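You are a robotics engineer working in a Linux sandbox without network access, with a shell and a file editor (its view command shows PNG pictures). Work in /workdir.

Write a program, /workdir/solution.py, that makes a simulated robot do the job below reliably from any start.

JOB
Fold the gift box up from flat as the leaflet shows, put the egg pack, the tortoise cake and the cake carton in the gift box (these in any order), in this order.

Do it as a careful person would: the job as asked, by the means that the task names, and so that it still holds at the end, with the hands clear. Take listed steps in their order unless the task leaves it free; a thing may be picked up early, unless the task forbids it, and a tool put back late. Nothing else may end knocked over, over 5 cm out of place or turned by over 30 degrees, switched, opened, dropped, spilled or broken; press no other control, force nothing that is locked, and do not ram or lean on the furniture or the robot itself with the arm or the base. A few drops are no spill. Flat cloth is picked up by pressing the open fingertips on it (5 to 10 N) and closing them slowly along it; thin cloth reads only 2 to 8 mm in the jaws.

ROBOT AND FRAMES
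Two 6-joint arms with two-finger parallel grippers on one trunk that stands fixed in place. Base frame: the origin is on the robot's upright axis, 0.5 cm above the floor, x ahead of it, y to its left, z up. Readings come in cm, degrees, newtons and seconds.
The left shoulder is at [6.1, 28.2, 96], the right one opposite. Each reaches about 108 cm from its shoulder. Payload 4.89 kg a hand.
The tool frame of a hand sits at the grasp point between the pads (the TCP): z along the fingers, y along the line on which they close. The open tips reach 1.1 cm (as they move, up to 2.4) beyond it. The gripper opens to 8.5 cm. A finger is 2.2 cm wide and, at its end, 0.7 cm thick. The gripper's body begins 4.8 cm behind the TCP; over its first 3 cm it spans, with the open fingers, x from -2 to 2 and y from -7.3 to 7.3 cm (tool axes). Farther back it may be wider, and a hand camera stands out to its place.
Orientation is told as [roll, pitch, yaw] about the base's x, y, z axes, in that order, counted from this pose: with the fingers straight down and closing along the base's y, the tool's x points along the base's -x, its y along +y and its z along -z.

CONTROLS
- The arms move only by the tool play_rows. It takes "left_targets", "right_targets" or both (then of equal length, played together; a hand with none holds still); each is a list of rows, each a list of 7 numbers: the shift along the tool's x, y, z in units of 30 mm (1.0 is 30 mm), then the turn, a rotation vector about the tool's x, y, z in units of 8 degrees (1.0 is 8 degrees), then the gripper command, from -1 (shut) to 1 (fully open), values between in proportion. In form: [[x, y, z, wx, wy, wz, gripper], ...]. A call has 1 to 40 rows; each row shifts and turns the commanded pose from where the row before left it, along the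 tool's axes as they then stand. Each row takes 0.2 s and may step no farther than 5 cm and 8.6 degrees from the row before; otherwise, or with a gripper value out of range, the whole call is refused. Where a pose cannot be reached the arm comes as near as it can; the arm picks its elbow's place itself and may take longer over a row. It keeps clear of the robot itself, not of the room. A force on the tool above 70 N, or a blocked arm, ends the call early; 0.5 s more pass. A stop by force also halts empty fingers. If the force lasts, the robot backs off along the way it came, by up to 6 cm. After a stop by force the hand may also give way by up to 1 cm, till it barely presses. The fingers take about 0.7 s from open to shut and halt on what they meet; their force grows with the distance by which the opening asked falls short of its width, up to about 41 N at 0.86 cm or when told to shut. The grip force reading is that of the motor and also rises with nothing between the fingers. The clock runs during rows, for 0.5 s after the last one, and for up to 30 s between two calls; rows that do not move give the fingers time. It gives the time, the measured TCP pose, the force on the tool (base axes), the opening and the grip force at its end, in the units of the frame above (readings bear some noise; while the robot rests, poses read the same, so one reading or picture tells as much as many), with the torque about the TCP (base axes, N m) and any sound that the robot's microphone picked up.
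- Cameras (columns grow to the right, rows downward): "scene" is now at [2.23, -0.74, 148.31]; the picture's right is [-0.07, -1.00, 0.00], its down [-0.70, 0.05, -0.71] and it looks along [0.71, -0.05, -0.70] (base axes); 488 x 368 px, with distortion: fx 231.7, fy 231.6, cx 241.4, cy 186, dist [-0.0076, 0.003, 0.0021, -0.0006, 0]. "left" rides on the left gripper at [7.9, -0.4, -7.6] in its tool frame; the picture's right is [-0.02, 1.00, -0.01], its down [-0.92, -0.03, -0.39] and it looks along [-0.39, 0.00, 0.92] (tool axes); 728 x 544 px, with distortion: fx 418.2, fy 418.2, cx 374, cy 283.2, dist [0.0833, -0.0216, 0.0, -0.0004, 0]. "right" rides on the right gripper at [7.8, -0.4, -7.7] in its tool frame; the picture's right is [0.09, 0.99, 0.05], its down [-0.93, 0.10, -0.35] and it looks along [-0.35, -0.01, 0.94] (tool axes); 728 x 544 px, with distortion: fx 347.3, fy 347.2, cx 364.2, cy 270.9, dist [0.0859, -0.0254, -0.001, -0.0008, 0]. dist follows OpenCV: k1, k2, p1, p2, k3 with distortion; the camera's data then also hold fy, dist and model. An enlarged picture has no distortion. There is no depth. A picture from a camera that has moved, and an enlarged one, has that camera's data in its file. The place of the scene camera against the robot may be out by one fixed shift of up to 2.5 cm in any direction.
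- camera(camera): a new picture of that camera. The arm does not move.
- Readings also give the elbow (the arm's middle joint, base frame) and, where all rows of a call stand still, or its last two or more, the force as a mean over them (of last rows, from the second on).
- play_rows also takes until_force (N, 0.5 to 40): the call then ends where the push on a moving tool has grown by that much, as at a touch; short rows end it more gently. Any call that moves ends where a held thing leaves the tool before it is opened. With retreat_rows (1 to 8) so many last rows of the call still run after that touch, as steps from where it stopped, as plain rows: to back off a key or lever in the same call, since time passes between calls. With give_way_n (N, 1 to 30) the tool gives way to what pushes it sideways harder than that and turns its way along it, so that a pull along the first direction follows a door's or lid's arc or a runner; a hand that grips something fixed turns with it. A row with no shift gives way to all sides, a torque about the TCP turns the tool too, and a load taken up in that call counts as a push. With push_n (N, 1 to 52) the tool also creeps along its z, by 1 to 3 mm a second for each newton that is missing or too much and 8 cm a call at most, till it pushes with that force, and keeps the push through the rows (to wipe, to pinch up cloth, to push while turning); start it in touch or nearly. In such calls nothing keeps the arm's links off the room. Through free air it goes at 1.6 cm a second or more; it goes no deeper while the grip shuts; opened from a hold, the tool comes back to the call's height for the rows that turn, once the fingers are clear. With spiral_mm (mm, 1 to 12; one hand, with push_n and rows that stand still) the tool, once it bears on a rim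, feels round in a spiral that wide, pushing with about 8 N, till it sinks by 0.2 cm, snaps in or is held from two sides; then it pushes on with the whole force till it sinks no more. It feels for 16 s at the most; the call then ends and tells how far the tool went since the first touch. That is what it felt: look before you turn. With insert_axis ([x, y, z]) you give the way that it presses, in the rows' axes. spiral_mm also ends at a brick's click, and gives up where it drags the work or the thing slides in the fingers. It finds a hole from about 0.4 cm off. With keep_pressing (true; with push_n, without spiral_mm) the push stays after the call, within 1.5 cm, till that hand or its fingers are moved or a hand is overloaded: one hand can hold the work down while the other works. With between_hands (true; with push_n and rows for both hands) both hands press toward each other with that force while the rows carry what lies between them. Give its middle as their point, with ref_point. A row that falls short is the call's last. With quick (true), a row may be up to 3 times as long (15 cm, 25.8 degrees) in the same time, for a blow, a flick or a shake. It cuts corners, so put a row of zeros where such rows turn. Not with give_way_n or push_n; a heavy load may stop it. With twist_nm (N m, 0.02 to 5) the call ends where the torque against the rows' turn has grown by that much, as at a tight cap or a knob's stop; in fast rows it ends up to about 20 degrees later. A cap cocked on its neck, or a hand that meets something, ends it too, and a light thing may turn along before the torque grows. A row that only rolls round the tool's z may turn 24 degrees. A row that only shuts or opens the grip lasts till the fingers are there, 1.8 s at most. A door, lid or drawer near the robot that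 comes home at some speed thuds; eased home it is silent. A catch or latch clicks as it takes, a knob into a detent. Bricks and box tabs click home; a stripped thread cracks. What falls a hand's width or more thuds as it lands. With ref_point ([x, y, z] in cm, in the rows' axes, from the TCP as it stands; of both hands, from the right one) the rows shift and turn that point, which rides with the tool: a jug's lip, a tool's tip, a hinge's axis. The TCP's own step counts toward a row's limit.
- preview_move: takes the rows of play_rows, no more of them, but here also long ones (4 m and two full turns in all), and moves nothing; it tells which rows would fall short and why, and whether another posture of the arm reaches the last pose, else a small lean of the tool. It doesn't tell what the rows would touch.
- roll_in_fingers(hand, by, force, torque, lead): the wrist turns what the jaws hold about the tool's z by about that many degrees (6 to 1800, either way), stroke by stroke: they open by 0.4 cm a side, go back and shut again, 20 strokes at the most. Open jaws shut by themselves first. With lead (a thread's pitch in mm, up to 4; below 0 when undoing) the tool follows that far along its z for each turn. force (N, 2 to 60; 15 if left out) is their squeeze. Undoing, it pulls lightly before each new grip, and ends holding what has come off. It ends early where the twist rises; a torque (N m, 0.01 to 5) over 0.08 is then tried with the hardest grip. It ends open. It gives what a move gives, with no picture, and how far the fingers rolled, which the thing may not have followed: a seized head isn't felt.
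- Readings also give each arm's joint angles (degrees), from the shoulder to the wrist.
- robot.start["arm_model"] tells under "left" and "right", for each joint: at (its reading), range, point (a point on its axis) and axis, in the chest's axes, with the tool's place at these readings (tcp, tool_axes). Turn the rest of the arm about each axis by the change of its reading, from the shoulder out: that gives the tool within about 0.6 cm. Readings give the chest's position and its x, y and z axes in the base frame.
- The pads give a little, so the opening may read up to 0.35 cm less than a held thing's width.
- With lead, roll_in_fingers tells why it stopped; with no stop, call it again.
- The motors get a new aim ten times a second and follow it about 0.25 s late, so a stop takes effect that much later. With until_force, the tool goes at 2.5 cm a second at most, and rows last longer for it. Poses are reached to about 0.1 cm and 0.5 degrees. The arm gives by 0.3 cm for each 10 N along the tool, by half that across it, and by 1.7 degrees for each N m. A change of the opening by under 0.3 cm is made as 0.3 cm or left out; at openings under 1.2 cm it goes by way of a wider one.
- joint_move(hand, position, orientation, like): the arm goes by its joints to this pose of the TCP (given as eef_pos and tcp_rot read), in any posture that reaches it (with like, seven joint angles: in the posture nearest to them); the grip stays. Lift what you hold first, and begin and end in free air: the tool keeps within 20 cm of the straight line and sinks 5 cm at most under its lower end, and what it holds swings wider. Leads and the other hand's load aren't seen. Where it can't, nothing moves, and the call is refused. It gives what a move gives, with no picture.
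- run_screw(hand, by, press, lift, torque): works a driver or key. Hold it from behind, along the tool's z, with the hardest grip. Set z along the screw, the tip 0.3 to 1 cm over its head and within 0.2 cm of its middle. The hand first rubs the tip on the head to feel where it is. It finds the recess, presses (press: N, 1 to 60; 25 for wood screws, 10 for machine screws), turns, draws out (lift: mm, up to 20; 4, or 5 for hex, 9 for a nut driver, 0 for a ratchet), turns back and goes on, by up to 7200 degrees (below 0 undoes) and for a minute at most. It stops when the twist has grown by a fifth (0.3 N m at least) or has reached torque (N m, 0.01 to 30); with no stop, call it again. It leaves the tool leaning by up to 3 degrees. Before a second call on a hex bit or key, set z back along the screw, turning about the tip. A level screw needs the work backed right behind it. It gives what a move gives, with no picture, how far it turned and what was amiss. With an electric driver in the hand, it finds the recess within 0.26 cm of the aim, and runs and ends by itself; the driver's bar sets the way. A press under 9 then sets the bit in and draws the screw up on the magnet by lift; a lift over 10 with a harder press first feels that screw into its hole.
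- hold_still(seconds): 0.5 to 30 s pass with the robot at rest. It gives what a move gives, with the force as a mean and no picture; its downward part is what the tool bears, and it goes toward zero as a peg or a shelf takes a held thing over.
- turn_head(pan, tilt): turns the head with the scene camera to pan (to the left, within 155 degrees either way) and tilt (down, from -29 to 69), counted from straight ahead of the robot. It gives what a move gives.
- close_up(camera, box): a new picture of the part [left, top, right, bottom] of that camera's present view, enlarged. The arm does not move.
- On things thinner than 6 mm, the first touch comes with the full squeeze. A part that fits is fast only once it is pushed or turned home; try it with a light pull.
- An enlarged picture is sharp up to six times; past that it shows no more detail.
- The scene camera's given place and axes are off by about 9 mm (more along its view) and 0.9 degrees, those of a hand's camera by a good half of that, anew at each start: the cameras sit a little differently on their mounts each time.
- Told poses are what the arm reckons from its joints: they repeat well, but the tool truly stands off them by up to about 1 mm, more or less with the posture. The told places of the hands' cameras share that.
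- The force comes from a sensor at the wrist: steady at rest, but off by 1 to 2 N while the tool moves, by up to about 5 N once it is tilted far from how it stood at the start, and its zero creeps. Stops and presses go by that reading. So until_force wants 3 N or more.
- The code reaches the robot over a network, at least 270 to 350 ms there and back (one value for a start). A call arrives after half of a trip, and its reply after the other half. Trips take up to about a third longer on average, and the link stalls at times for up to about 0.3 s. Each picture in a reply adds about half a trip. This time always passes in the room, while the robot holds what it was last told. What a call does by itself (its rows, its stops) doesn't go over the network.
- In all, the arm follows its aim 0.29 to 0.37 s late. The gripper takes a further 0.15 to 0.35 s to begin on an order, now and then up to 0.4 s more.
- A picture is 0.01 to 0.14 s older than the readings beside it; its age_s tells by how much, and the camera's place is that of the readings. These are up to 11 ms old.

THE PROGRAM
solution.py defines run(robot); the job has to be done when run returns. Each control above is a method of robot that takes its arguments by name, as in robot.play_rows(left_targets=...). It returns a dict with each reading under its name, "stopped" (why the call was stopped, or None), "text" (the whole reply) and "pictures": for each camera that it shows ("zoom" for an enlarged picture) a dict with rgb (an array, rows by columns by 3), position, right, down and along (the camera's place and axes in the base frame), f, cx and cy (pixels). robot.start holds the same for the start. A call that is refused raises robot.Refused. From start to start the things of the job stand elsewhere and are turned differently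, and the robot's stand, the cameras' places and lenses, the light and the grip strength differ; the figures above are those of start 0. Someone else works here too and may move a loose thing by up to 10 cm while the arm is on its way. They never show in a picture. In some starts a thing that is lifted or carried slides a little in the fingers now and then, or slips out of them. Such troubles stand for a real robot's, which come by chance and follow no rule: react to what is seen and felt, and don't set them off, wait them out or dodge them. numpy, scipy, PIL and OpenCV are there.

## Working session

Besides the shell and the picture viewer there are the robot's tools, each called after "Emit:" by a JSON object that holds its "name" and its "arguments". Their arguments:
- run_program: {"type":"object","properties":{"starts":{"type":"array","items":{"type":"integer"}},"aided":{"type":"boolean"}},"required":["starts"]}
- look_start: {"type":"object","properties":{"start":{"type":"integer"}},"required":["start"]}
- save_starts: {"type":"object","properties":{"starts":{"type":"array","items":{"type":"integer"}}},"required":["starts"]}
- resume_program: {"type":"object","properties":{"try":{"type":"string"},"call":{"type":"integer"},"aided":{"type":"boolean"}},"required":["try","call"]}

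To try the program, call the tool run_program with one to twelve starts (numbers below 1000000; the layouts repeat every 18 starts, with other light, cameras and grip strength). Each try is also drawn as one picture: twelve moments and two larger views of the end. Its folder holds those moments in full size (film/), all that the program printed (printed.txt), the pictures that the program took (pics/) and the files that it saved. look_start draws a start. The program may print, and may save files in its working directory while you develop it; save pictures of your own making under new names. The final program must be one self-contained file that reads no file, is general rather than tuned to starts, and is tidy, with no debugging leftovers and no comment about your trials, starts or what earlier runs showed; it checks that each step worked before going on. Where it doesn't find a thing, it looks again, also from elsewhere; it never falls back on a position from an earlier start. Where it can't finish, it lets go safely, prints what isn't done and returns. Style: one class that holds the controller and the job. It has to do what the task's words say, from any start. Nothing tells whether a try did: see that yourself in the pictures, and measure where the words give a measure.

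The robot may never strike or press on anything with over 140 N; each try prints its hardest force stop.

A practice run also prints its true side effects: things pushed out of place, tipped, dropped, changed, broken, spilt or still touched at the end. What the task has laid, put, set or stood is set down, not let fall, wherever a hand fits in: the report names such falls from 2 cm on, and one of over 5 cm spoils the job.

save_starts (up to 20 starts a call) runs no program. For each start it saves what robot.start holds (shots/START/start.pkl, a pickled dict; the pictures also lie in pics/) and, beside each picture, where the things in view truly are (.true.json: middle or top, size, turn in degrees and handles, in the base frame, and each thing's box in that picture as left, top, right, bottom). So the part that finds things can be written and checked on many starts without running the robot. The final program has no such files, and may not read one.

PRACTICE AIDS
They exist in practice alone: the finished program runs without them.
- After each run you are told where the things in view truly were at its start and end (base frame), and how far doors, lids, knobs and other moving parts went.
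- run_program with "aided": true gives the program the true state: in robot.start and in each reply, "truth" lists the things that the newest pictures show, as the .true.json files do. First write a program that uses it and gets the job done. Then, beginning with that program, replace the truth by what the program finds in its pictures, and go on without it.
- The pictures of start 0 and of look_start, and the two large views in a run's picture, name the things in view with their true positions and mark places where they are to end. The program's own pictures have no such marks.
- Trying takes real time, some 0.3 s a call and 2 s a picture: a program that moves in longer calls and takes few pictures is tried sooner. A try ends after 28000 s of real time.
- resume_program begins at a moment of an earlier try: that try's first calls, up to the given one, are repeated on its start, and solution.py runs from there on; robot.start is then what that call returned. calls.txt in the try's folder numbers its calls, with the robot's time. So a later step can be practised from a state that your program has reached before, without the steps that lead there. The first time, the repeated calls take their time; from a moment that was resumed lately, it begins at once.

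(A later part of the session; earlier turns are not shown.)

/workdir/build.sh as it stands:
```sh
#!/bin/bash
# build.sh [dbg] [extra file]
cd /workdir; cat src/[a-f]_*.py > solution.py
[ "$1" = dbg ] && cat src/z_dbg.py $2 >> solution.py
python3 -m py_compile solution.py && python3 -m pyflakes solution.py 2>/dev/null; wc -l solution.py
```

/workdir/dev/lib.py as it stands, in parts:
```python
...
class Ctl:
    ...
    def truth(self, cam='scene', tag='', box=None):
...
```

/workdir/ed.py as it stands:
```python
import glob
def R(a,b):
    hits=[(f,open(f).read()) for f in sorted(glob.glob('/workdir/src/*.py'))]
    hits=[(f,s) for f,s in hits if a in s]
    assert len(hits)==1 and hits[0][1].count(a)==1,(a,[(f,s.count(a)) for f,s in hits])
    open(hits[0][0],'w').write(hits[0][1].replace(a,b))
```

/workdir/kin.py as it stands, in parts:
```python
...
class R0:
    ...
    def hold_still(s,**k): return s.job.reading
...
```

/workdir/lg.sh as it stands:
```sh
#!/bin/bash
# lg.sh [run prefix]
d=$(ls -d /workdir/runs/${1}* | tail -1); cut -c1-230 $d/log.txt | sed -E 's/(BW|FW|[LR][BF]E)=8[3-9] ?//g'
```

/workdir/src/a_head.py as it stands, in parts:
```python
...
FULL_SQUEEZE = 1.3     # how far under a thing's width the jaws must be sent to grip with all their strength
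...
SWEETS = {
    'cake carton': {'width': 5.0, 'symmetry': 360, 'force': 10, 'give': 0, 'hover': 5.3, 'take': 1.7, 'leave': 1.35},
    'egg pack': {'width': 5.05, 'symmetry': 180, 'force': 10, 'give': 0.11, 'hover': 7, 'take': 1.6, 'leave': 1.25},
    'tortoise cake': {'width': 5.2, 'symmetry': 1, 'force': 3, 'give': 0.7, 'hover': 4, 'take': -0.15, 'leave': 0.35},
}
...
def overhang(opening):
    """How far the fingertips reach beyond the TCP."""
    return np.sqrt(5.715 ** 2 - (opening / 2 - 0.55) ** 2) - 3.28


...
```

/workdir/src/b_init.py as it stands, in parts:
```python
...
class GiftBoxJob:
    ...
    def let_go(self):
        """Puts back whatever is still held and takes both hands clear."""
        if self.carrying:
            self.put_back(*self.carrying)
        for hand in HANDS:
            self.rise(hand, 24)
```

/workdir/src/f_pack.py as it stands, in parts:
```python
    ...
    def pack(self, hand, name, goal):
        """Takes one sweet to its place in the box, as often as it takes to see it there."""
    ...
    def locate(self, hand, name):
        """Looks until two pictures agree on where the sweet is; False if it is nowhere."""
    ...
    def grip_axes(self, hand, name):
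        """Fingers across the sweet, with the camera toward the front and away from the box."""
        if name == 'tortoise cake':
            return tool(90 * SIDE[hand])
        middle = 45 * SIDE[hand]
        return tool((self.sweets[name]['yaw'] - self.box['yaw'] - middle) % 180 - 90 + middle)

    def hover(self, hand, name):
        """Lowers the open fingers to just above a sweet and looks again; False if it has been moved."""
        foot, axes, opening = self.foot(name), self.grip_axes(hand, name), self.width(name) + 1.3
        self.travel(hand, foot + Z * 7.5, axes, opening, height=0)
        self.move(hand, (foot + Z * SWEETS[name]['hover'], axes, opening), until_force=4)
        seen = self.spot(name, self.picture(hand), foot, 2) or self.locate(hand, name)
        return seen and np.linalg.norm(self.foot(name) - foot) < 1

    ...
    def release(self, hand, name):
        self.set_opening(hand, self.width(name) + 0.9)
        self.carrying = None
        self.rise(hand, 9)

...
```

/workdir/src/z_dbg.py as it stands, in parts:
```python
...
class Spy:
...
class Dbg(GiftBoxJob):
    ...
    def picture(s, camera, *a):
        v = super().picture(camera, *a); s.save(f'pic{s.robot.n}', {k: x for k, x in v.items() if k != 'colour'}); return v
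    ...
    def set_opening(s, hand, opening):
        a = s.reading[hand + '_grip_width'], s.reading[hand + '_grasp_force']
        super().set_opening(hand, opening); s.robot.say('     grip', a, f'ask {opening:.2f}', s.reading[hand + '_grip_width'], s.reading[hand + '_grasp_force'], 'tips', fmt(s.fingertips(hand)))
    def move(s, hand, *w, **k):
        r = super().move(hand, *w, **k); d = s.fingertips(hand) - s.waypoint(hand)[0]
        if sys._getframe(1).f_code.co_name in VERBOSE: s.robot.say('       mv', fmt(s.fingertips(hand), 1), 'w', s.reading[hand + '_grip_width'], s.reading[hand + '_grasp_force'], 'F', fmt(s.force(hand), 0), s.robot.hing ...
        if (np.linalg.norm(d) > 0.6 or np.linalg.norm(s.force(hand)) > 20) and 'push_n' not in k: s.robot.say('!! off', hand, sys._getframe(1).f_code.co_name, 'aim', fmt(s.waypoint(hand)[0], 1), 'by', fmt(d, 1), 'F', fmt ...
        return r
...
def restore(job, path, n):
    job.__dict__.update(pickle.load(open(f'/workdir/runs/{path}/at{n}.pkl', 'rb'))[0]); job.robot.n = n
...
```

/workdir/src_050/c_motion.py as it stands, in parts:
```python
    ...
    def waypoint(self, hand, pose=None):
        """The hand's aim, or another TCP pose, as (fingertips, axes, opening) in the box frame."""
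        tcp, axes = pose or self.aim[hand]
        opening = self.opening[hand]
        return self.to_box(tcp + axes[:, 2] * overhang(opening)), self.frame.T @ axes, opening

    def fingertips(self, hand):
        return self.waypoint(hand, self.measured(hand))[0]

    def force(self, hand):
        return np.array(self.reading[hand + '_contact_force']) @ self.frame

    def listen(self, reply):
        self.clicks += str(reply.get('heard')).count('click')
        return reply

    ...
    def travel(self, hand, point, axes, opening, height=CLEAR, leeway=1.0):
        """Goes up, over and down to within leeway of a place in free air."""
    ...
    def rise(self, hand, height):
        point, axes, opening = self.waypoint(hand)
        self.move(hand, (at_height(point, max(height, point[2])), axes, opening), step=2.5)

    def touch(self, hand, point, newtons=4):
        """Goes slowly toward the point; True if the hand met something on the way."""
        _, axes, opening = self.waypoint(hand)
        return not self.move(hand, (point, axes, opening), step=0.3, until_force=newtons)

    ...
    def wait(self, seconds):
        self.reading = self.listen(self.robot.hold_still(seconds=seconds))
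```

```bash
cd /workdir && cat src/e_fold.py
```

```text
    # ------------------------------------------------------------------ finding the box

    def find_blank(self):
        """Finds the blank and, roughly, the table's height with the head camera."""
        for head in (None, (0, 50), (-30, 50), (30, 50), (0, 30)):
            if head:
                self.robot.turn_head(pan=head[0], tilt=head[1])
            view = self.picture('scene')
            ahead = {**self.box, 'x': 65, 'y': 0, 'z': 0, 'yaw': -90}
            guess, score = self.search('gift box', ahead, view, 55, rises=range(62, 90, 4))
            pose, support = self.fit('gift box', guess, [view], {**PLANAR, 'z': 5}, (2, 1, 0.5))
            if score > 0.8 and support > 0.55:
                self.box = pose
                return
        raise RuntimeError('the flat gift box was not found')

    def calibrate(self):
        """Feels the table's height, then fits the blank and both hand cameras' mounts to six views."""
        first, second = self.hands_by_distance()
        for _ in range(4):
            views = {}
            for hand in (first, second):
                self.go_to_see(hand, np.array([SIDE[hand] * 11, -2, 27]), tool(0))
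            for hand in (second, first):
                views[hand] = self.picture(hand)
            guess, _ = self.search('gift box', self.box, views[first], 18, rises=range(-4, 5, 2))
            pose, support = self.fit('gift box', guess, [views[first]], {**PLANAR, 'z': 4}, (1.5, 0.7, 0.3))
            if support < 0.3:
                self.find_blank()
                continue
            self.box = pose
            spot = X * SIDE[first] * 7
            self.travel(first, spot + Z * 3, tool(0), 0)
            if not self.touch(first, spot - Z * 3):
                continue
            self.box['z'] += self.fingertips(first)[2] - CARD
            for hand in (first, second):
                for place, axes in ((np.array([SIDE[hand] * 14, -4, 14]), tool(0)), self.lookout(hand)):
                    self.go_to_see(hand, place, axes)
                    views[hand, place[2]] = self.picture(hand)
            free = {**PLANAR, **{(hand, i): 0.7 for hand in HANDS for i in range(6)}}
            pose, support = self.fit('gift box', self.box, list(views.values()), free, (2, 1, 0.4, 0.25))
            if support > 0.6:
                self.box, self.home, self.mounts = pose, place_of(pose), {key: pose[key] for key in self.mounts}
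                return
        raise RuntimeError('the flat gift box could not be measured')

    def hands_by_distance(self):
        """Both hands, the one on whose side the box lies first."""
        return sorted(HANDS, key=lambda hand: SIDE[hand] * self.box['y'])

    def lookout(self, hand):
        """The pose from which a hand watches its end of the box."""
        out = X * SIDE[hand]
        if 'gift box' in self.to_do:
            return out * 12 + Z * 17, tool(90 * SIDE[hand])
        return out * 19 + Z * 17, tool(90 * SIDE[hand], 18, out)

    def go_to_see(self, hand, place, axes):
        """Takes the open hand to a viewpoint, or as near to it as the arm reaches."""
        homeward = self.to_box(np.add(self.reading['chest position'], -Y * SIDE[hand] * 42)) * [1, 1, 0]
        places = [place + homeward * share for share in np.arange(0, 0.2, 0.01)]
        self.travel(hand, next((p for p in places if self.spare_reach(hand, [(p, axes)]) > 0), place),
                    axes, OPEN, leeway=10)

    def read_creases(self, view, choices):
        """Takes the first choice of crease angles that best explains the card's area and edges in the picture."""
        poses = [{**self.box, **angles} for angles in choices]
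        masks = np.array([self.silhouette('gift box', pose, view) > 0 for pose in poses])
        matches = [self.match_outline('gift box', pose, view, 0.25) for pose in poses]
        anywhere = masks.any(0).astype(np.uint8)
        table = cv2.dilate(anywhere, np.ones((90, 90))) > cv2.dilate(anywhere, np.ones((15, 15)))
        card = tell_apart(view['colour'], masks.all(0) & (redness(view['colour']) > 0.5), table)
        scores = np.array([card[mask].sum() + 300 * (len(match['edges']) - match['expected'] / 2)
                           for mask, match in zip(masks, matches)])
        self.box = poses[np.argmax(scores > scores.max() - 40)]

    def look_at_box(self, hand, *creases, visible=1.0):
        """Updates the box's place and creases from the hand's camera. Gives how far the box has moved.

        visible is the share of the box's outline that the other hand leaves in view.
        """
        ends = {x: self.to_base(X * x) for x in (-END_X, END_X)}
        contents = {name: self.foot(name) for name in self.packed}
        for attempt in range(6):
            place, axes = self.lookout(hand)
            self.go_to_see(hand, place + Z * 5 * (attempt // 2), axes)
            view = self.picture(hand)
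            for choices in creases:
                self.read_creases(view, choices)
            angles = {key: 6 for key in (*WALLS, (hand, 'outer'), (hand, 'inner'))
                      if self.box[key] not in (0, 90) and 'gift box' in self.to_do}
            pose, support = self.fit('gift box', self.box, [view], {**PLANAR, **angles}, (1.2, 0.5, 0.25))
            if support < 0.6 * visible:
                guess, _ = self.search('gift box', self.box, view, 14, turns=range(-40, 41, 4))
                afresh = self.fit('gift box', guess, [view], {**PLANAR, **angles}, (3, 2, 1, 0.5, 0.25))
                pose, support = max((pose, support), afresh, key=lambda result: result[1])
            if support > 0.45 * visible:
                settled = np.linalg.norm(place_of(pose) - place_of(self.box)) < 2
                self.box = pose
                if settled:
                    for name, foot in contents.items():
                        self.expect(name, foot)
                    return max(np.linalg.norm(self.to_base(X * x) - before) for x, before in ends.items())
        raise RuntimeError('the gift box is not where or as it should be')

    # ------------------------------------------------------------------ folding

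    def fold_box(self):
        """Follows the leaflet: long walls, ears, outer end walls, inner end walls."""
        near, far = self.hands_by_distance()
        for wall in sorted(WALLS, key=lambda wall: -min(self.spare_reach(near, self.wall_poses(near, wall)), 0)):
            self.bring_within_reach({near: self.wall_poses(near, wall)})
            self.fold_wall(near, wall)
        self.bring_within_reach({hand: self.end_poses(hand) for hand in HANDS})
        for hand in (near, far):
            self.fold_ears(hand)
        for hand in (far, near):
            self.raise_end(hand)
        for hand in (near, far):
            self.lock_end(hand)
        self.box.update(front=90, back=90)
        self.to_do.remove('gift box')

    def pin(self, hand, newtons, spot=None, lean=22):
        """Holds the floor down with shut fingers that lean away from the other hand."""
        out = X * SIDE[hand]
        axes = tool(90 * SIDE[hand], lean, out)
        if spot is None:
            spot = out * (3.8 if self.box[hand, 'ridge'] else 4.5)
        if f'{hand}_still pressing with' in self.reading and np.linalg.norm(self.fingertips(hand) - spot) < 1.2:
            if self.pressing != (hand, newtons):
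                self.press(hand, newtons)
            return
        self.go_to_see(OTHER[hand], *self.lookout(OTHER[hand]))
        for _ in range(4):
            self.travel(hand, spot + Z * 7, axes, 0)
            on_floor = (self.move(hand, (spot + Z * 1.2, axes, 0), until_force=8)
                        and self.touch(hand, spot - Z * 0.5) and self.fingertips(hand)[2] < 1.2)
            if on_floor:
                self.press(hand, newtons)
            if self.look_at_box(OTHER[hand]) < 1.2 and on_floor:
                return
        raise RuntimeError('the gift box could not be held down')

    @staticmethod
    def wall_poses(hand, wall):
        """The poses that are hardest to reach in folding a long wall."""
        out, aside = Y * SIDE[wall], X * SIDE[hand] * 3.5
        return [(out * 13.3 - aside, tool(0)), (out * 12.3 - aside, tool(0, 20, out)),
                (out * 13.3 + aside, tool(0, 10, out))]

    @staticmethod
    def end_poses(hand):
        """The poses that are hardest to reach in folding an end."""
        out = X * SIDE[hand]
        at_ears = [(out * x + Y * y, tool(0)) for x, y in ((12, 10), (12, -10), (6, 3.5), (6, -3.5))]
        return at_ears + [(out * 22, tool(90 * SIDE[hand], 20, out))]

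    def bring_within_reach(self, work):
        """Slides the blank to the front or back, into the room that a raised wall has freed, if the work needs it."""
        def spare(way):
            return min(self.spare_reach(hand, poses, Y * way) for hand, poses in work.items())

        if spare(0) > 0 or max(self.box[wall] for wall in WALLS) < 60:
            return
        hand, away = self.hands_by_distance()[0], -self.to_box(self.home)[1]
        front, back = (13.5 if self.box[wall] > 60 else 3 for wall in WALLS)
        way = max(sorted(np.linspace(-front, back, 55) - away, key=abs), key=lambda way: min(spare(way), 1))
        while away + way < -7 and way < -1:  # feel whether the table goes on that far
            front_edge = Y * (way - WALL_Y + 1.5)
            self.travel(hand, front_edge + Z * 0.7 + X * SIDE[hand] * (0 if way < -5 else 24), tool(0), 0)
            if self.touch(hand, self.waypoint(hand)[0] - Z * 1.4):
                break
            way += 2
        self.slide_box(Y * way)

    def slide_box(self, shift):
        """Draws the box over the table by a raised long wall."""
        goal, (hand, other) = self.to_base(shift), self.hands_by_distance()
        axes = tool(90 * SIDE[hand])
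        grip = max((Y * SIDE[wall] * WALL_Y + Z for wall in WALLS if self.box[wall] > 60),
                   key=lambda point: self.spare_reach(hand, [(point, axes), (point + shift, axes)]))
        for _ in range(3):
            way = self.to_box(goal)
            if np.linalg.norm(way) < 1:
                return
            place, watching = self.lookout(other)
            self.go_to_see(other, place + way + X * SIDE[other] * 4, watching)
            self.travel(hand, grip + Z * 5.5, axes, 4)
            if self.move(hand, (grip, axes, 4), until_force=6):
                self.set_opening(hand, 0)
                self.move(hand, (grip + way, axes, 0), step=1)
                self.set_opening(hand, 3)
                self.box.update(zip('xy', self.to_base(self.fingertips(hand) - grip)))
            self.look_at_box(hand)

    @staticmethod
    def side_at(point, axes, out):
        """The waypoint that has the inward narrow side of the shut fingertips at the point."""
        return point + axes[:, 0] * np.sign(axes[:, 0] @ out) * FINGER, axes, 0

    def lift_edge(self, hand, crease, length, out, yaw):
        """Presses shut fingers against the edge of a flat panel and takes it up by friction.

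        Gives the force that the panel then puts on them.
        """
        axes, start = tool(yaw), crease + out * (length + FINGER + 0.5)
        self.travel(hand, start + Z * 0.5, axes, 0)
        unloaded = self.force(hand)
        if not self.touch(hand, start - Z * 0.6):
            raise RuntimeError('there is no table beside the gift box')
        point = self.waypoint(hand)[0] - Z * 0.03 - out * 0.35
        for _ in range(12):
            point = point - out * 0.15
            self.move(hand, (point, axes, 0))
            if (self.force(hand) - unloaded) @ out > 7:
                break
        radius = WALL - (self.fingertips(hand) - point) @ out - 0.05
        bend = point - out * (FINGER + radius)
        pivot = bend - out * (length - WALL)
        path = [(bend + ray(out, Z, a) * radius, min(a, 20)) for a in (2, 4, 7, 11, 15, 20, 25)]
        path += [(pivot + turn(np.cross(out, Z), a) @ (path[-1][0] - pivot), 20) for a in range(5, 26, 5)]
        self.move(hand, *[self.side_at(edge, tool(yaw, lean, out), out) for edge, lean in path], step=0.7)
        return np.linalg.norm(self.force(hand) - unloaded)

    def fold_wall(self, hand, wall):
        """Bends a long wall so far over that it springs back upright."""
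        out, aside = Y * SIDE[wall], X * SIDE[hand] * 3.5
        crease, axes, over = out * WALL_Y + aside + Z * CARD / 2, tool(0, 10, out), 156

        def under_edge(angle):
            return self.side_at(crease + ray(out, Z, angle) * 5.2 - Z * 1.3, axes, out)

        def on_face(angle):
            return self.side_at(crease + ray(out, Z, angle) * 4 - ray(out, Z, angle + 90) * CARD / 2, axes, out)

        for _ in range(6):
            self.pin(OTHER[hand], FIRM, -aside - out * 2.3, 32)
            if self.box[wall] < 60:
                for _ in range(2):  # an edge that puts no load on the fingers may have slipped off them
                    if self.lift_edge(hand, out * WALL_Y - aside, WALL, out, 0) > 4.5:
                        break
                beside = out * (WALL_Y + 6) + Z * 2.5
                self.move(hand, *[self.side_at(point, axes, out) for point in (
                    beside - aside, beside + aside, beside + aside - Z * 1.8)], step=2)
            else:
                self.travel(hand, *self.side_at(crease + out * 6 + Z, axes, out))
            self.move(hand, *map(under_edge, range(25, 81, 6)), *map(on_face, np.linspace(88, over, 9)))
            self.wait(CREASE_SECONDS)
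            self.move(hand, *map(on_face, (140, 125, 110, 95, 75)))
            self.look_at_box(hand, [{wall: a} for a in range(120, -1, -4)])
            if 80 < self.box[wall] < 102:
                return
            over = min(over + 4, 164)
        raise RuntimeError(f'the {wall} wall does not stay upright')

    def fold_ears(self, hand):
        """Swings both ears of one end so far in that they spring back square to their walls."""
        along, axes = X * SIDE[hand], tool(0)

        def on_ear(wall, angle):
            inward = -Y * SIDE[wall]
            behind = ray(along, inward, angle - 90)
            across, narrow = abs(behind[:2])
            finger = max(0.6 * across + 1.1 * narrow, 1.3 * across + 0.75 * narrow) + CARD / 2
            return along * EAR_X - inward * 6.4 + Z * 1.8 + ray(along, inward, angle) * 4.3 + behind * finger, axes, 0

        for _ in range(3):
            self.pin(OTHER[hand], LIGHT)
            for wall in WALLS:
                if self.box[hand, wall] < 60:
                    self.travel(hand, *on_ear(wall, -35), height=7.5)
                    self.move(hand, *[on_ear(wall, a) for a in np.linspace(-20, 146, 15)])
                    self.wait(CREASE_SECONDS)
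                    self.move(hand, *[on_ear(wall, a) for a in (125, 105, 85, 65)])
            self.look_at_box(hand, *[[{(hand, wall): a} for a in (85, 0, -10, -20)] for wall in WALLS])
            if all(self.box[hand, wall] > 60 for wall in WALLS):
                return
        raise RuntimeError(f'the {hand} ears do not stay in')

    @staticmethod
    def under_flap(out, angle):
        """A point somewhat below the free edge of an end flap that stands at the angle."""
        return out * END_X + ray(out, Z, angle) * (FLAP - 0.05) - Z * 1.7

    def raise_end(self, hand):
        """Lifts an end flap and stands its outer wall against the ears."""
        out, yaw = X * SIDE[hand], 90 * SIDE[hand]
        axes = tool(yaw, 15, out)
        for _ in range(6):
            self.pin(OTHER[hand], FIRM)
            if self.box[hand, 'outer'] < 10:
                for _ in range(2):  # the first lift curls the edge up for the second to get hold of
                    self.lift_edge(hand, out * END_X, FLAP, out, yaw)
                first = 45
            else:
                first = max(self.box[hand, 'outer'] - 6, 11)
                self.travel(hand, *self.side_at(self.under_flap(out, first) + out * 0.6, axes, out))
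            self.move(hand, *[self.side_at(self.under_flap(out, a), axes, out) for a in np.linspace(first, 97, 12)])
            self.wait(2)
            self.move(hand, *[self.side_at(self.under_flap(out, a), axes, out) for a in (80, 65, 50, 38)])
            self.look_at_box(hand, [{(hand, 'outer'): outer, (hand, 'inner'): inner}
                                    for inner in (8, 22) for outer in range(72, -1, -3)])
            if self.box[hand, 'outer'] > 28:
                return
        raise RuntimeError(f'the {hand} end wall does not come up')

    @staticmethod
    def astride(hand, inner, outer, height, lean=0):
        """The waypoint that has one finger inside and one outside an end wall, so far from the box's middle."""
        out = X * SIDE[hand]
        return out * (inner + outer) / 2 + Z * height, tool(0, lean, out), outer - inner

    def lock_end(self, hand):
        """Rolls the inner wall in over the ears and presses on the ridge until the tabs click."""
        ridge, clicks = X * SIDE[hand] * RIDGE_X + Z * OUTER, self.clicks
        rolled = {(hand, part): 90 for part in ('outer', 'ridge', 'inner', *WALLS)}
        sprung = [{(hand, 'outer'): outer, (hand, 'ridge'): top, (hand, 'inner'): inner}
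                  for top, inner in ((55, 38), (0, 10)) for outer in range(66, 9, -3)]
        for attempt in range(6):
            self.pin(OTHER[hand], LIGHT)
            if self.roll_in(hand) and self.squeeze_end(hand):
                self.travel(hand, ridge + Z, tool(90 * SIDE[hand]), 0, height=7.5)
                self.touch(hand, ridge - Z * (0.5 + 0.15 * attempt), 6 + 4 * attempt)
            if self.clicks > clicks:
                self.box.update(rolled)
                return
            self.look_at_box(hand, [rolled, *sprung])
        raise RuntimeError(f'the tabs of the {hand} end do not lock')

    def roll_in(self, hand):
        """One finger bends the inner wall down into the box while the other backs the outer wall."""
        if self.box[hand, 'ridge']:  # already curled: the outer finger dips to stand the wall up again
            over = [(15.5, 21.3, 5.8), (7.5, 13.3, 5.8)]
            down = [(7.3, 13.1, 4.7, 22), (6, 10, 4.95, 22), (6, 9.85, 4.5, 11)]
        else:
            arc = [(*self.under_flap(X, angle), min((angle - 28) / 6, 5.5)) for angle in range(28, 95, 6)]
            over = [(x + 1.3, x + 1.3 + opening, z) for x, _, z, opening in arc]
            over, down = over + [(8, 13.5, 8), (6.5, 12, 6.8), (6, 11.5, 5.6)], [(6, 11.3, 4.5)]
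        down += [(6, 9.8, 4.2), (6.4, 9.8, 3.2), (7.4, 9.8, 2), (7.9, 9.75, 1.95)]
        over, down = ([self.astride(hand, *station) for station in path] for path in (over, down))
        self.travel(hand, *over[0])
        return self.move(hand, *over[1:], step=1.2) and self.move(hand, *down, step=0.4, until_force=15)

    def squeeze_end(self, hand):
        """Squeezes the two walls together; True if they then lie against each other."""
        def jaws(*stations):
            for station in stations:
                self.move(hand, *[self.astride(hand, *station)] * 3, step=0.15)

        shut, apart = (RIDGE_X, RIDGE_X), (RIDGE_X - 0.8, RIDGE_X + 0.8)
        for _ in range(4):
            # Rising helps the tabs along the floor.
            jaws((8.2, 9.7, 2.2), (8.5, 9.7, 2.3), (8.5, 9.7, 2.65), (8.85, 9.7, 2.65), (8.85, 9.7, 3), (*shut, 3))
            if 0.3 < self.reading[hand + '_grip_width'] < 0.85:
                # Each release is a chance for the tabs to sink into their slots.
                jaws((*apart, 2.6), (*apart, 2.1), (*shut, 2.05), (*apart, 1.7), (*shut, 1.65), (*apart, 1.4))
                return True
            jaws((7.9, 9.75, 2.8), (7.9, 9.75, 1.9))
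        return False
```

```bash
cd /workdir && cp -r src src_060 && python3 - <<'EOF'
exec(open('ed.py').read())
R('''    def set_opening(self, hand, opening):
        point, axes, _ = self.waypoint(hand)
        self.move(hand, *[(point, axes, opening)] * 4)
''','''    def set_opening(self, hand, opening):
        """Works the jaws while the arm is still, lest they overshoot. The fingertips end as low as they began."""
        point, axes, old = self.waypoint(hand)
        drawn_back = point - axes[:, 2] * abs(overhang(opening) - overhang(old))
        self.move(hand, (drawn_back, axes, max(old, opening)))
        self.move(hand, (point, axes, opening))
''')
R("targets = np.array(rows[first:first + 40]).tolist()","targets = np.round(rows[first:first + 40], 8).tolist()")
R('''        """Takes a sweet from above; True if it is held.

        The jaws go to their squeeze in one stroke, as they can bite hard when they stall on a light touch.
        """
''','''        """Takes a sweet from above with a measured squeeze; True if it is held."""
''')
R("for further in (0, 0.3, 0.6):","for further in np.linspace(0, 0.6, 5):")
R("'force': 3, 'give': 0.7,","'force': 3, 'give': 0.5,")
EOF
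cat > dev/r27.py <<'EOF'
def run(robot):
    j = Dbg(Spy(robot)); restore(j, '060_start1813', 277)
    hand, name = 'left', 'tortoise cake'
    def s(r): return f"{r['left_grip_width']}/{r['left_grasp_force']}{'S' if r.get('stopped') else ''}{r.get('heard') or ''}"
    sweet = SWEETS[name]
    foot, axes, width = j.foot(name), j.grip_axes(hand, name), j.width(name)
    j.travel(hand, foot + Z * j.fingertips(hand)[2], axes, width + 1.3, height=0)
    j.move(hand, (foot + Z * (sweet['take'] + 1.2), axes, width + 1.3), until_force=4)
    if j.touch(hand, foot + Z * sweet['take']): z = j.fingertips(hand)[2]; j.rise(hand, z + 0.2)
    for q in (0.55, 0.75, 0.85):
        out = []
        for n in range(14):
            j.set_opening(hand, width + 0.4); j.set_opening(hand, width - q); out.append(s(j.reading))
        print('ask', round(width - q, 2), *out)
    j.release(hand, name)
    j.pack(hand, name, X * 0.06); j.let_go(); print(j.to_do)
EOF
./build.sh dbg dev/r27.py
```

```text
1150 solution.py
```

Emit:
{"name": "resume_program", "arguments": {"try": "060_start1813", "call": 277}}

```text
start 1813: the program ran to its end; ended at 941 s after 213 calls; force stops 0; side effects: none; picture: runs/064_start1813/film.png
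truly, at the start (base frame, cm): gift box middle [60.8, -18.4, 73.4], turned -98.0 degrees; egg pack middle [77.3, 17.0, 76.6], turned 92.0 degrees; gift box inside top [61.2, -18.5, 73.5], turned -98.0 degrees; tortoise cake middle [65.4, 18.5, 75.0], turned 178.0 degrees; cake carton middle [57.3, 19.6, 75.5], turned -83.0 degrees; gift box front wall middle [51.9, -17.1, 73.4], turned to 0.0 degrees (shut 90.0, open 0.0); sweets tray middle [66.6, 18.0, 74.0], turned -92.0 degrees; gift box left front ear middle [53.8, -5.1, 73.4], turned to 0.0 degrees (shut 90.0, open 0.0); gift box right front ear middle [50.3, -29.2, 73.4], turned to 0.0 degrees (shut 90.0, open 0.0); gift box left outer wall middle [62.6, -6.3, 73.4], turned to 0.0 degrees (shut 90.0, open 0.0); gift box right outer wall middle [59.0, -30.5, 73.4], turned to 0.0 degrees (shut 90.0, open 0.0); gift box left wall top middle [63.0, -3.5, 73.4], turned to 0.0 degrees (shut 90.0, open 0.0); gift box back wall middle [69.7, -19.7, 73.4], turned to 0.0 degrees (shut 90.0, open 0.0); gift box right wall top middle [58.6, -33.3, 73.4], turned to 0.0 degrees (shut 90.0, open 0.0); gift box left inner wall middle [63.4, -0.8, 73.4], turned to 0.0 degrees (shut 90.0, open 0.0); gift box right inner wall middle [58.2, -36.0, 73.4], turned to 0.0 degrees (shut 90.0, open 0.0)
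truly, at the end (base frame, cm): gift box middle [61.4, -19.7, 73.4], turned -98.0 degrees; egg pack middle [62.3, -13.5, 76.4], turned 172.0 degrees; gift box inside top [61.8, -19.8, 73.5], turned -98.0 degrees; tortoise cake middle [61.5, -19.6, 74.7], turned -177.0 degrees; cake carton middle [60.6, -25.9, 75.3], turned -8.0 degrees; gift box right wall top middle [60.1, -29.0, 78.6], turned to 88.7 degrees (shut 90.0, open 0.0); gift box left wall top middle [62.8, -10.4, 78.6], turned to 88.9 degrees (shut 90.0, open 0.0); gift box back wall middle [67.8, -20.6, 76.0], turned to 89.1 degrees (shut 90.0, open 0.0); gift box front wall middle [55.1, -18.8, 76.0], turned to 89.4 degrees (shut 90.0, open 0.0); gift box right inner wall middle [60.2, -28.7, 76.1], turned to 90.5 degrees (shut 90.0, open 0.0); gift box left inner wall middle [62.7, -10.7, 76.1], turned to 90.3 degrees (shut 90.0, open 0.0); gift box right outer wall middle [60.1, -29.2, 76.0], turned to 89.5 degrees (shut 90.0, open 0.0); gift box left outer wall middle [62.8, -10.2, 76.0], turned to 89.5 degrees (shut 90.0, open 0.0); gift box right back ear middle [63.7, -29.5, 75.9], turned to 89.6 degrees (shut 90.0, open 0.0); gift box right front ear middle [56.6, -28.5, 75.9], turned to 89.6 degrees (shut 90.0, open 0.0); gift box left back ear middle [66.3, -11.0, 75.9], turned to 89.6 degrees (shut 90.0, open 0.0)
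truly, parts that move: gift box front wall turns from 90 (shut) to 0 (open) degrees: 0 at the start, 0 to 89.4 on the way, 89.4 at the end; gift box left front ear turns from 90 (shut) to 0 (open) degrees: 0 at the start, 0 to 89.6 on the way, 89.6 at the end; gift box right front ear turns from 90 (shut) to 0 (open) degrees: 0 at the start, 0 to 89.6 on the way, 89.6 at the end; gift box left outer wall turns from 90 (shut) to 0 (open) degrees: 0 at the start, 0 to 89.5 on the way, 89.5 at the end; gift box right outer wall turns from 90 (shut) to 0 (open) degrees: 0 at the start, 0 to 89.5 on the way, 89.5 at the end; gift box left wall top turns from 90 (shut) to 0 (open) degrees: 0 at the start, 0 to 88.9 on the way, 88.9 at the end; gift box back wall turns from 90 (shut) to 0 (open) degrees: 0 at the start, 0 to 89.4 on the way, 89.1 at the end; gift box right wall top turns from 90 (shut) to 0 (open) degrees: 0 at the start, 0 to 88.7 on the way, 88.7 at the end
ask 5.05 5.07/1.7 4.95/2.6 5.11/1.9 4.99/2.4 4.99/2.2 5.03/1.5 4.91/2.8 4.99/2.5 5.11/0.9 4.99/1.7 4.95/2.6 5.07/1.6 5.15/1.1 5.11/1.2
ask 4.85 4.72/4.4 4.68/4.5 4.76/4.1 4.68/4.7 4.95/1.1 4.91/1.7 4.76/2.7 4.91/2.3 4.8/3.0 4.76/2.8 4.72/3.0 4.76/3.2 4.91/1.6 4.95/1.3
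ask 4.75 4.6/3.3 4.56/4.6 4.56/3.9 4.8/2.2 4.56/4.1 4.8/2.5 4.64/4.0 4.8/2.2 4.64/4.6 4.8/2.2 4.56/4.5 4.84/1.7 4.6/3.4 4.8/1.4
[]
```

```bash
cd /workdir; awk '{d=$2-p; p=$2; if ($1>281 && $1<452 && ($1-281)%4==0) printf "%.1f ", d}' runs/064_start1813/calls.txt; echo; sed -n 278,290p runs/064_start1813/calls.txt | tr '\n' ' '; ./lg.sh 064 | tail -16 | cut -c1-150
```

```text
2.5 1.8 1.6 1.8 1.7 2.7 1.2 1.2 1.1 1.1 1.2 1.2 1.2 1.6 1.4 1.6 1.6 1.6 1.6 1.2 1.5 1.8 1.6 1.8 1.8 1.7 1.8 1.6 2.0 1.2 1.2 1.1 1.2 1.2 1.2 1.1 1.2 1.2 1.2 1.2 1.1 1.2 
278 629.5 s play_rows 279 631.7 s play_rows 280 633.5 s play_rows 281 634.6 s play_rows 282 635.8 s play_rows 283 637.4 s play_rows 284 638.6 s play_rows 285 641.1 s play_rows 286 642.6 s play_rows 287 643.8 s play_rows 288 645.0 s play_rows 289 646.8 s play_rows 290 648.4 s play_rows 463  894      search tortoise cake 1.48
463  894      fit tortoise cake left at (64.98,15.24,73.79) -1.1 q=0.72 scale=1.05
463  894 hover@460 left tortoise cake -> True | 
469  904      grip (6.83, 0.0) ask 5.86 5.93 0.1 tips (-35.15,-1.40,0.55)
471  907 !! STOP stopped in row 1 (left hand): the held thing left the tool; the commanded pose is now the measured one
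472  908      grip (5.93, 0.1) ask 4.82 4.91 1.3 tips (-35.14,-1.41,0.51)
474  911      grip (4.91, 1.3) ask 5.86 5.89 0.1 tips (-35.15,-1.41,0.56)
476  914      grip (5.89, 0.1) ask 4.67 4.52 4.1 tips (-35.13,-1.40,0.63)
476  914 pick@463 left tortoise cake -> True | 
479  920      fit gift box right at (61.45,-19.76,73.34) -98.2 q=0.99 
483  929      fit gift box right at (61.37,-19.79,73.34) -97.6 q=0.62 
485  932      grip (4.52, 4.4) ask 6.36 6.4 0.4 tips (0.05,0.12,0.48)
486  934 place@476 left tortoise cake -> True | 
488  936      search tortoise cake 1.48
488  936      fit tortoise cake left at (61.49,-19.77,73.79) -2.0 q=0.81 scale=1.06
488  936 locate@486 left tortoise cake -> True | 
```

```bash
cd /workdir && cat > dev/r27.py <<'EOF'
def run(robot):
    j = Dbg(Spy(robot)); restore(j, '060_start1814', 263)
    hand, name = 'left', 'tortoise cake'
    def s(r): return f"{r['left_grip_width']}/{r['left_grasp_force']}"
    sweet = SWEETS[name]
    def down():
        foot, axes = j.foot(name), j.grip_axes(hand, name)
        j.travel(hand, foot + Z * j.fingertips(hand)[2], axes, width + 1.3, height=0)
        j.move(hand, (foot + Z * (sweet['take'] + 1.2), axes, width + 1.3), until_force=4)
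        if j.touch(hand, foot + Z * sweet['take']): z = j.fingertips(hand)[2]; j.rise(hand, z + 0.2)
    width = j.width(name); down()
    for q in (0.45, 0.5, 0.55, 0.6):
        j.set_opening(hand, width + 0.4); j.set_opening(hand, width - q); a = s(j.reading)
        p, ax, o = j.waypoint(hand)
        j.move(hand, (p + Z * 1.2, ax, o)); j.wait(1); f = j.force(hand)[2]
        j.move(hand, (p + Z * 1.2 + X * 2, ax, o), (p + Z * 1.2, ax, o), step=2); j.wait(12); j.picture(hand)
        print(q, a, s(j.reading), 'Fz %.2f' % f, j.robot.truth[name]['foot_top_z'], j.robot.truth[name]['tilt'])
        j.move(hand, (p, ax, o), step=0.3)
    for q, count in ((0.6, 25), (0.72, 25)):
        out = []
        for n in range(count):
            j.set_opening(hand, width + 0.4); k = j.robot.n; j.set_opening(hand, width - q); out.append(s(j.reading) + 'S' * (j.robot.n - k - 2))
        print('ask', round(width - q, 2), *out)
    j.release(hand, name)
EOF
./build.sh dbg dev/r27.py
```

```text
1158 solution.py
```

Emit:
{"name": "resume_program", "arguments": {"try": "060_start1814", "call": 263, "aided": true}}

```text
start 1814: the program ran to its end; ended at 997 s after 263 calls; force stops 0; side effects: none; picture: runs/065_start1814/film.png
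truly, at the start (base frame, cm): gift box middle [45.5, -13.2, 73.2], turned -87.0 degrees; egg pack middle [51.8, 21.6, 76.2], turned 121.0 degrees; gift box inside top [45.9, -13.2, 73.3], turned -87.0 degrees; tortoise cake middle [42.9, 22.1, 74.9], turned -36.0 degrees; cake carton middle [34.1, 20.7, 75.3], turned 17.0 degrees; gift box right back ear middle [54.9, -24.9, 73.2], turned to 0.0 degrees (shut 90.0, open 0.0); gift box right outer wall middle [46.1, -25.4, 73.2], turned to 0.0 degrees (shut 90.0, open 0.0); gift box right wall top middle [46.3, -28.2, 73.2], turned to 0.0 degrees (shut 90.0, open 0.0); gift box back wall middle [54.4, -12.7, 73.2], turned to 0.0 degrees (shut 90.0, open 0.0); gift box right inner wall middle [46.4, -31.0, 73.2], turned to 0.0 degrees (shut 90.0, open 0.0); gift box right front ear middle [37.3, -25.8, 73.2], turned to 0.0 degrees (shut 90.0, open 0.0); teal toddler t-shirt middle [87.2, 43.0, 76.4], its own corners (two of the hem, then the upper outer ends) [[81.1, 41.9, 73.3], [86.5, 42.4, 73.3], [91.6, 33.2, 73.2], [81.2, 49.5, 73.2]], the middle of its top edge [96.4, 42.6, 73.6], 20% lying open; gift box front wall middle [36.5, -13.7, 73.2], turned to 0.0 degrees (shut 90.0, open 0.0); gift box leaflet middle [79.0, -7.7, 86.4], turned -83.0 degrees; sweets tray middle [43.4, 21.2, 73.8], turned -81.0 degrees; gift box left back ear middle [53.6, -0.6, 73.2], turned to 0.0 degrees (shut 90.0, open 0.0)
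truly, at the end (base frame, cm): gift box middle [46.2, -14.8, 73.2], turned -87.0 degrees; egg pack middle [46.2, -8.8, 76.0], turned -176.0 degrees; gift box inside top [46.6, -14.8, 73.3], turned -87.0 degrees; tortoise cake middle [42.9, 22.0, 74.9], turned -30.0 degrees; cake carton middle [46.9, -21.4, 75.1], turned 3.0 degrees; sweets tray middle [43.4, 21.2, 73.8], turned -81.0 degrees; gift box right wall top middle [46.8, -24.2, 78.4], turned to 89.6 degrees (shut 90.0, open 0.0); gift box right outer wall middle [46.8, -24.4, 75.8], turned to 89.5 degrees (shut 90.0, open 0.0); gift box right inner wall middle [46.8, -23.9, 75.9], turned to 89.8 degrees (shut 90.0, open 0.0); gift box back wall middle [52.6, -14.4, 75.8], turned to 89.4 degrees (shut 90.0, open 0.0); gift box front wall middle [39.9, -15.2, 75.8], turned to 89.4 degrees (shut 90.0, open 0.0); gift box left wall top middle [45.7, -5.4, 78.4], turned to 89.5 degrees (shut 90.0, open 0.0); gift box left outer wall middle [45.7, -5.2, 75.8], turned to 89.5 degrees (shut 90.0, open 0.0); gift box left front ear middle [42.1, -5.7, 75.7], turned to 89.6 degrees (shut 90.0, open 0.0); gift box left inner wall middle [45.7, -5.7, 75.9], turned to 89.7 degrees (shut 90.0, open 0.0); gift box left back ear middle [49.3, -5.2, 75.7], turned to 89.6 degrees (shut 90.0, open 0.0)
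truly, parts that move: gift box right back ear turns from 90 (shut) to 0 (open) degrees: 0 at the start, -35.2 to 143.8 on the way, 89.6 at the end; gift box right outer wall turns from 90 (shut) to 0 (open) degrees: 0 at the start, 0 to 91.2 on the way, 89.5 at the end; gift box right wall top turns from 90 (shut) to 0 (open) degrees: 0 at the start, 0 to 103.1 on the way, 89.6 at the end; gift box back wall turns from 90 (shut) to 0 (open) degrees: 0 at the start, 0 to 151.6 on the way, 89.4 at the end; gift box right inner wall turns from 90 (shut) to 0 (open) degrees: 0 at the start, 0 to 106.3 on the way, 89.8 at the end; gift box right front ear turns from 90 (shut) to 0 (open) degrees: 0 at the start, -29.7 to 144.4 on the way, 89.6 at the end; gift box front wall turns from 90 (shut) to 0 (open) degrees: 0 at the start, 0 to 150.4 on the way, 89.4 at the end; gift box left back ear turns from 90 (shut) to 0 (open) degrees: 0 at the start, -35.2 to 144.1 on the way, 89.6 at the end
0.45 5.33/1.0 5.33/0.9 Fz -0.60 [73.5, 76.3] 0
0.5 5.24/0.2 5.24/0.7 Fz -0.50 [74.5, 77.3] 0
0.55 5.24/0.4 5.24/1.4 Fz -0.40 [74.5, 77.3] 0
0.6 5.16/1.1 5.16/0.9 Fz -0.50 [74.7, 77.4] 0
ask 5.14 5.21/1.0 5.08/1.9 5.16/0.9 5.16/0.8S 5.16/1.0 5.08/0.1 5.21/0.6S 5.08/1.8 5.16/0.9S 5.21/1.1 5.08/1.9 5.16/1.1 5.16/0.7S 5.16/0.9S 5.16/1.0 5.21/0.7 5.21/0.9S 5.16/0.7 5.16/1.7 5.21/1.2 5.21/1.0S 5.08/1.3 5.21/1.0 5.21/1.2S 5.08/1.2
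ask 5.02 4.96/2.7 5.04/2.1S 5.08/1.6 5.12/1.1SS 5.04/1.5 5.08/1.4 4.99/1.9 4.99/2.6 4.96/2.5 4.8/24.9 4.99/2.1 5.04/1.6 5.08/1.8 4.99/3.3 5.04/0.8SS 5.08/1.5 4.99/2.1 4.88/22.3 5.08/1.7 5.08/1.7S 4.8/21.5 6.08/1.4 5.04/2.0S 5.08/1.3 4.99/2.3
```

```bash
cd /workdir && python3 - <<'EOF'
exec(open('ed.py').read())
R("for further in np.linspace(0, 0.6, 5):","for further in np.linspace(0, 0.4, 5):")
R("'force': 3, 'give': 0.5,","'force': 2, 'give': 0.5,")
R("if self.reading[hand + '_grasp_force'] > 0.6 * sweet['force']:","if self.steady_grip(hand) > 0.6 * sweet['force']:")
R('''        self.reading = self.listen(self.robot.hold_still(seconds=seconds))
''','''        self.reading = self.listen(self.robot.hold_still(seconds=seconds))

    def steady_grip(self, hand):
        """The grip force without the noise of a single reading."""
        return np.median([self.robot.hold_still(seconds=0.5)[hand + '_grasp_force'] for _ in range(7)])
''')
R('''"""Works the jaws while the arm is still, lest they overshoot. The fingertips end as low as they began."""''','''"""Works the jaws while the arm is still, without letting the fingertips go any lower."""''')
EOF
./lg.sh 060_start1814 | grep -E "pick@" | cut -c1-60
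cat > dev/r28.py <<'EOF'
def run(robot):
    j = Dbg(Spy(robot)); restore(j, '060_start1814', NNN)
    hand = 'left'
    def s(r): return f"{r['left_grasp_force']:.0f}{r.get('heard') or ''}"
    for name, count in (('cake carton', 20), ('egg pack', 50)):
        sweet = SWEETS[name]
        if name == 'egg pack': j.locate(hand, name); j.hover(hand, name) or j.hover(hand, name)
        foot, axes, width = j.foot(name), j.grip_axes(hand, name), j.width(name)
        j.travel(hand, foot + Z * j.fingertips(hand)[2], axes, width + 1.3, height=0)
        j.move(hand, (foot + Z * sweet['take'], axes, width + 1.3), until_force=4)
        q = sweet['give'] + FULL_SQUEEZE * sweet['force'] / j.grip_strength
        out = []
        for n in range(count):
            j.set_opening(hand, width + 0.4); k, t = j.robot.n, j.robot.t; j.set_opening(hand, width - q); out.append(s(j.reading) + 'S' * (j.robot.n - k - 2) + 'L' * (j.robot.t - t > 3.2))
        print(name, 'ask', round(width - q, 2), j.reading['left_grip_width'], *out)
        j.release(hand, name)
EOF
N=$(./lg.sh 060_start1814 | grep -oE "pick@[0-9]+" | head -1 | cut -d@ -f2); sed -i "s/NNN/$N/" dev/r28.py; echo $N; ./build.sh dbg dev/r28.py
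```

```text
209  480 pick@204 left cake carton -> True | egg(-35.6,7.8,0
236  535 pick@231 left egg pack -> True | egg(-36.0,7.5,0.5)
269  597 pick@263 left tortoise cake -> True | egg(-6.2,0.3,
204
1154 solution.py
```

Emit:
{"name": "resume_program", "arguments": {"try": "060_start1814", "call": 204}}

```text
start 1814: the program ran to its end; ended at 874 s after 295 calls; force stops 0; side effects: none; picture: runs/066_start1814/film.png
truly, at the start (base frame, cm): gift box middle [45.5, -13.2, 73.2], turned -87.0 degrees; egg pack middle [51.8, 21.6, 76.2], turned 121.0 degrees; gift box inside top [45.9, -13.2, 73.3], turned -87.0 degrees; tortoise cake middle [42.9, 22.1, 74.9], turned -36.0 degrees; cake carton middle [34.1, 20.7, 75.3], turned 17.0 degrees; gift box right back ear middle [54.9, -24.9, 73.2], turned to 0.0 degrees (shut 90.0, open 0.0); gift box right outer wall middle [46.1, -25.4, 73.2], turned to 0.0 degrees (shut 90.0, open 0.0); gift box right wall top middle [46.3, -28.2, 73.2], turned to 0.0 degrees (shut 90.0, open 0.0); gift box back wall middle [54.4, -12.7, 73.2], turned to 0.0 degrees (shut 90.0, open 0.0); gift box right inner wall middle [46.4, -31.0, 73.2], turned to 0.0 degrees (shut 90.0, open 0.0); gift box right front ear middle [37.3, -25.8, 73.2], turned to 0.0 degrees (shut 90.0, open 0.0); teal toddler t-shirt middle [87.2, 43.0, 76.4], its own corners (two of the hem, then the upper outer ends) [[81.1, 41.9, 73.3], [86.5, 42.4, 73.3], [91.6, 33.2, 73.2], [81.2, 49.5, 73.2]], the middle of its top edge [96.4, 42.6, 73.6], 20% lying open; gift box front wall middle [36.5, -13.7, 73.2], turned to 0.0 degrees (shut 90.0, open 0.0); gift box leaflet middle [79.0, -7.7, 86.4], turned -83.0 degrees; sweets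 tray middle [43.4, 21.2, 73.8], turned -81.0 degrees; gift box left back ear middle [53.6, -0.6, 73.2], turned to 0.0 degrees (shut 90.0, open 0.0)
truly, at the end (base frame, cm): gift box middle [46.2, -14.5, 73.2], turned -87.0 degrees; egg pack middle [51.8, 21.5, 76.2], turned 121.0 degrees; gift box inside top [46.6, -14.5, 73.3], turned -87.0 degrees; tortoise cake middle [42.9, 22.1, 74.9], turned -36.0 degrees; cake carton middle [34.2, 20.6, 75.3], turned 17.0 degrees; sweets tray middle [43.4, 21.2, 73.8], turned -81.0 degrees; gift box right wall top middle [46.8, -23.9, 78.4], turned to 89.6 degrees (shut 90.0, open 0.0); gift box right outer wall middle [46.8, -24.1, 75.9], turned to 89.5 degrees (shut 90.0, open 0.0); gift box right inner wall middle [46.7, -23.6, 75.9], turned to 89.8 degrees (shut 90.0, open 0.0); gift box back wall middle [52.6, -14.1, 75.8], turned to 89.3 degrees (shut 90.0, open 0.0); gift box front wall middle [39.9, -14.9, 75.8], turned to 89.3 degrees (shut 90.0, open 0.0); gift box left back ear middle [49.3, -4.9, 75.7], turned to 89.6 degrees (shut 90.0, open 0.0); gift box left wall top middle [45.7, -5.1, 78.4], turned to 89.5 degrees (shut 90.0, open 0.0); gift box left outer wall middle [45.7, -4.9, 75.9], turned to 89.5 degrees (shut 90.0, open 0.0); gift box left inner wall middle [45.7, -5.4, 75.9], turned to 89.7 degrees (shut 90.0, open 0.0); gift box left front ear middle [42.1, -5.3, 75.7], turned to 89.6 degrees (shut 90.0, open 0.0)
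truly, parts that move: gift box right back ear turns from 90 (shut) to 0 (open) degrees: 0 at the start, -35.2 to 143.8 on the way, 89.6 at the end; gift box right outer wall turns from 90 (shut) to 0 (open) degrees: 0 at the start, 0 to 91.2 on the way, 89.5 at the end; gift box right wall top turns from 90 (shut) to 0 (open) degrees: 0 at the start, 0 to 103.1 on the way, 89.6 at the end; gift box back wall turns from 90 (shut) to 0 (open) degrees: 0 at the start, 0 to 151.6 on the way, 89.3 at the end; gift box right inner wall turns from 90 (shut) to 0 (open) degrees: 0 at the start, 0 to 106.3 on the way, 89.8 at the end; gift box right front ear turns from 90 (shut) to 0 (open) degrees: 0 at the start, -29.7 to 144.4 on the way, 89.6 at the end; gift box front wall turns from 90 (shut) to 0 (open) degrees: 0 at the start, 0 to 150.4 on the way, 89.3 at the end; gift box left back ear turns from 90 (shut) to 0 (open) degrees: 0 at the start, -35.2 to 144.1 on the way, 89.6 at the end
cake carton ask 4.11 4.44 13 14 14 13 14 14 13 14 14 14 13 13 13 14 14 14 13 14 13 14
egg pack ask 4.68 4.96 12 15 13 15 13 15 12 15 12L 15 13 16 12 15 12 15 13 15 13 15 12L 15 12 15 12 15 13 15 13 15 12 15 12 13 15 12 15 12 13 16 12 12 15 13 15 12L 15 12L 15 13
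```

```bash
cd /workdir && ./build.sh dbg
```

```text
1138 solution.py
```

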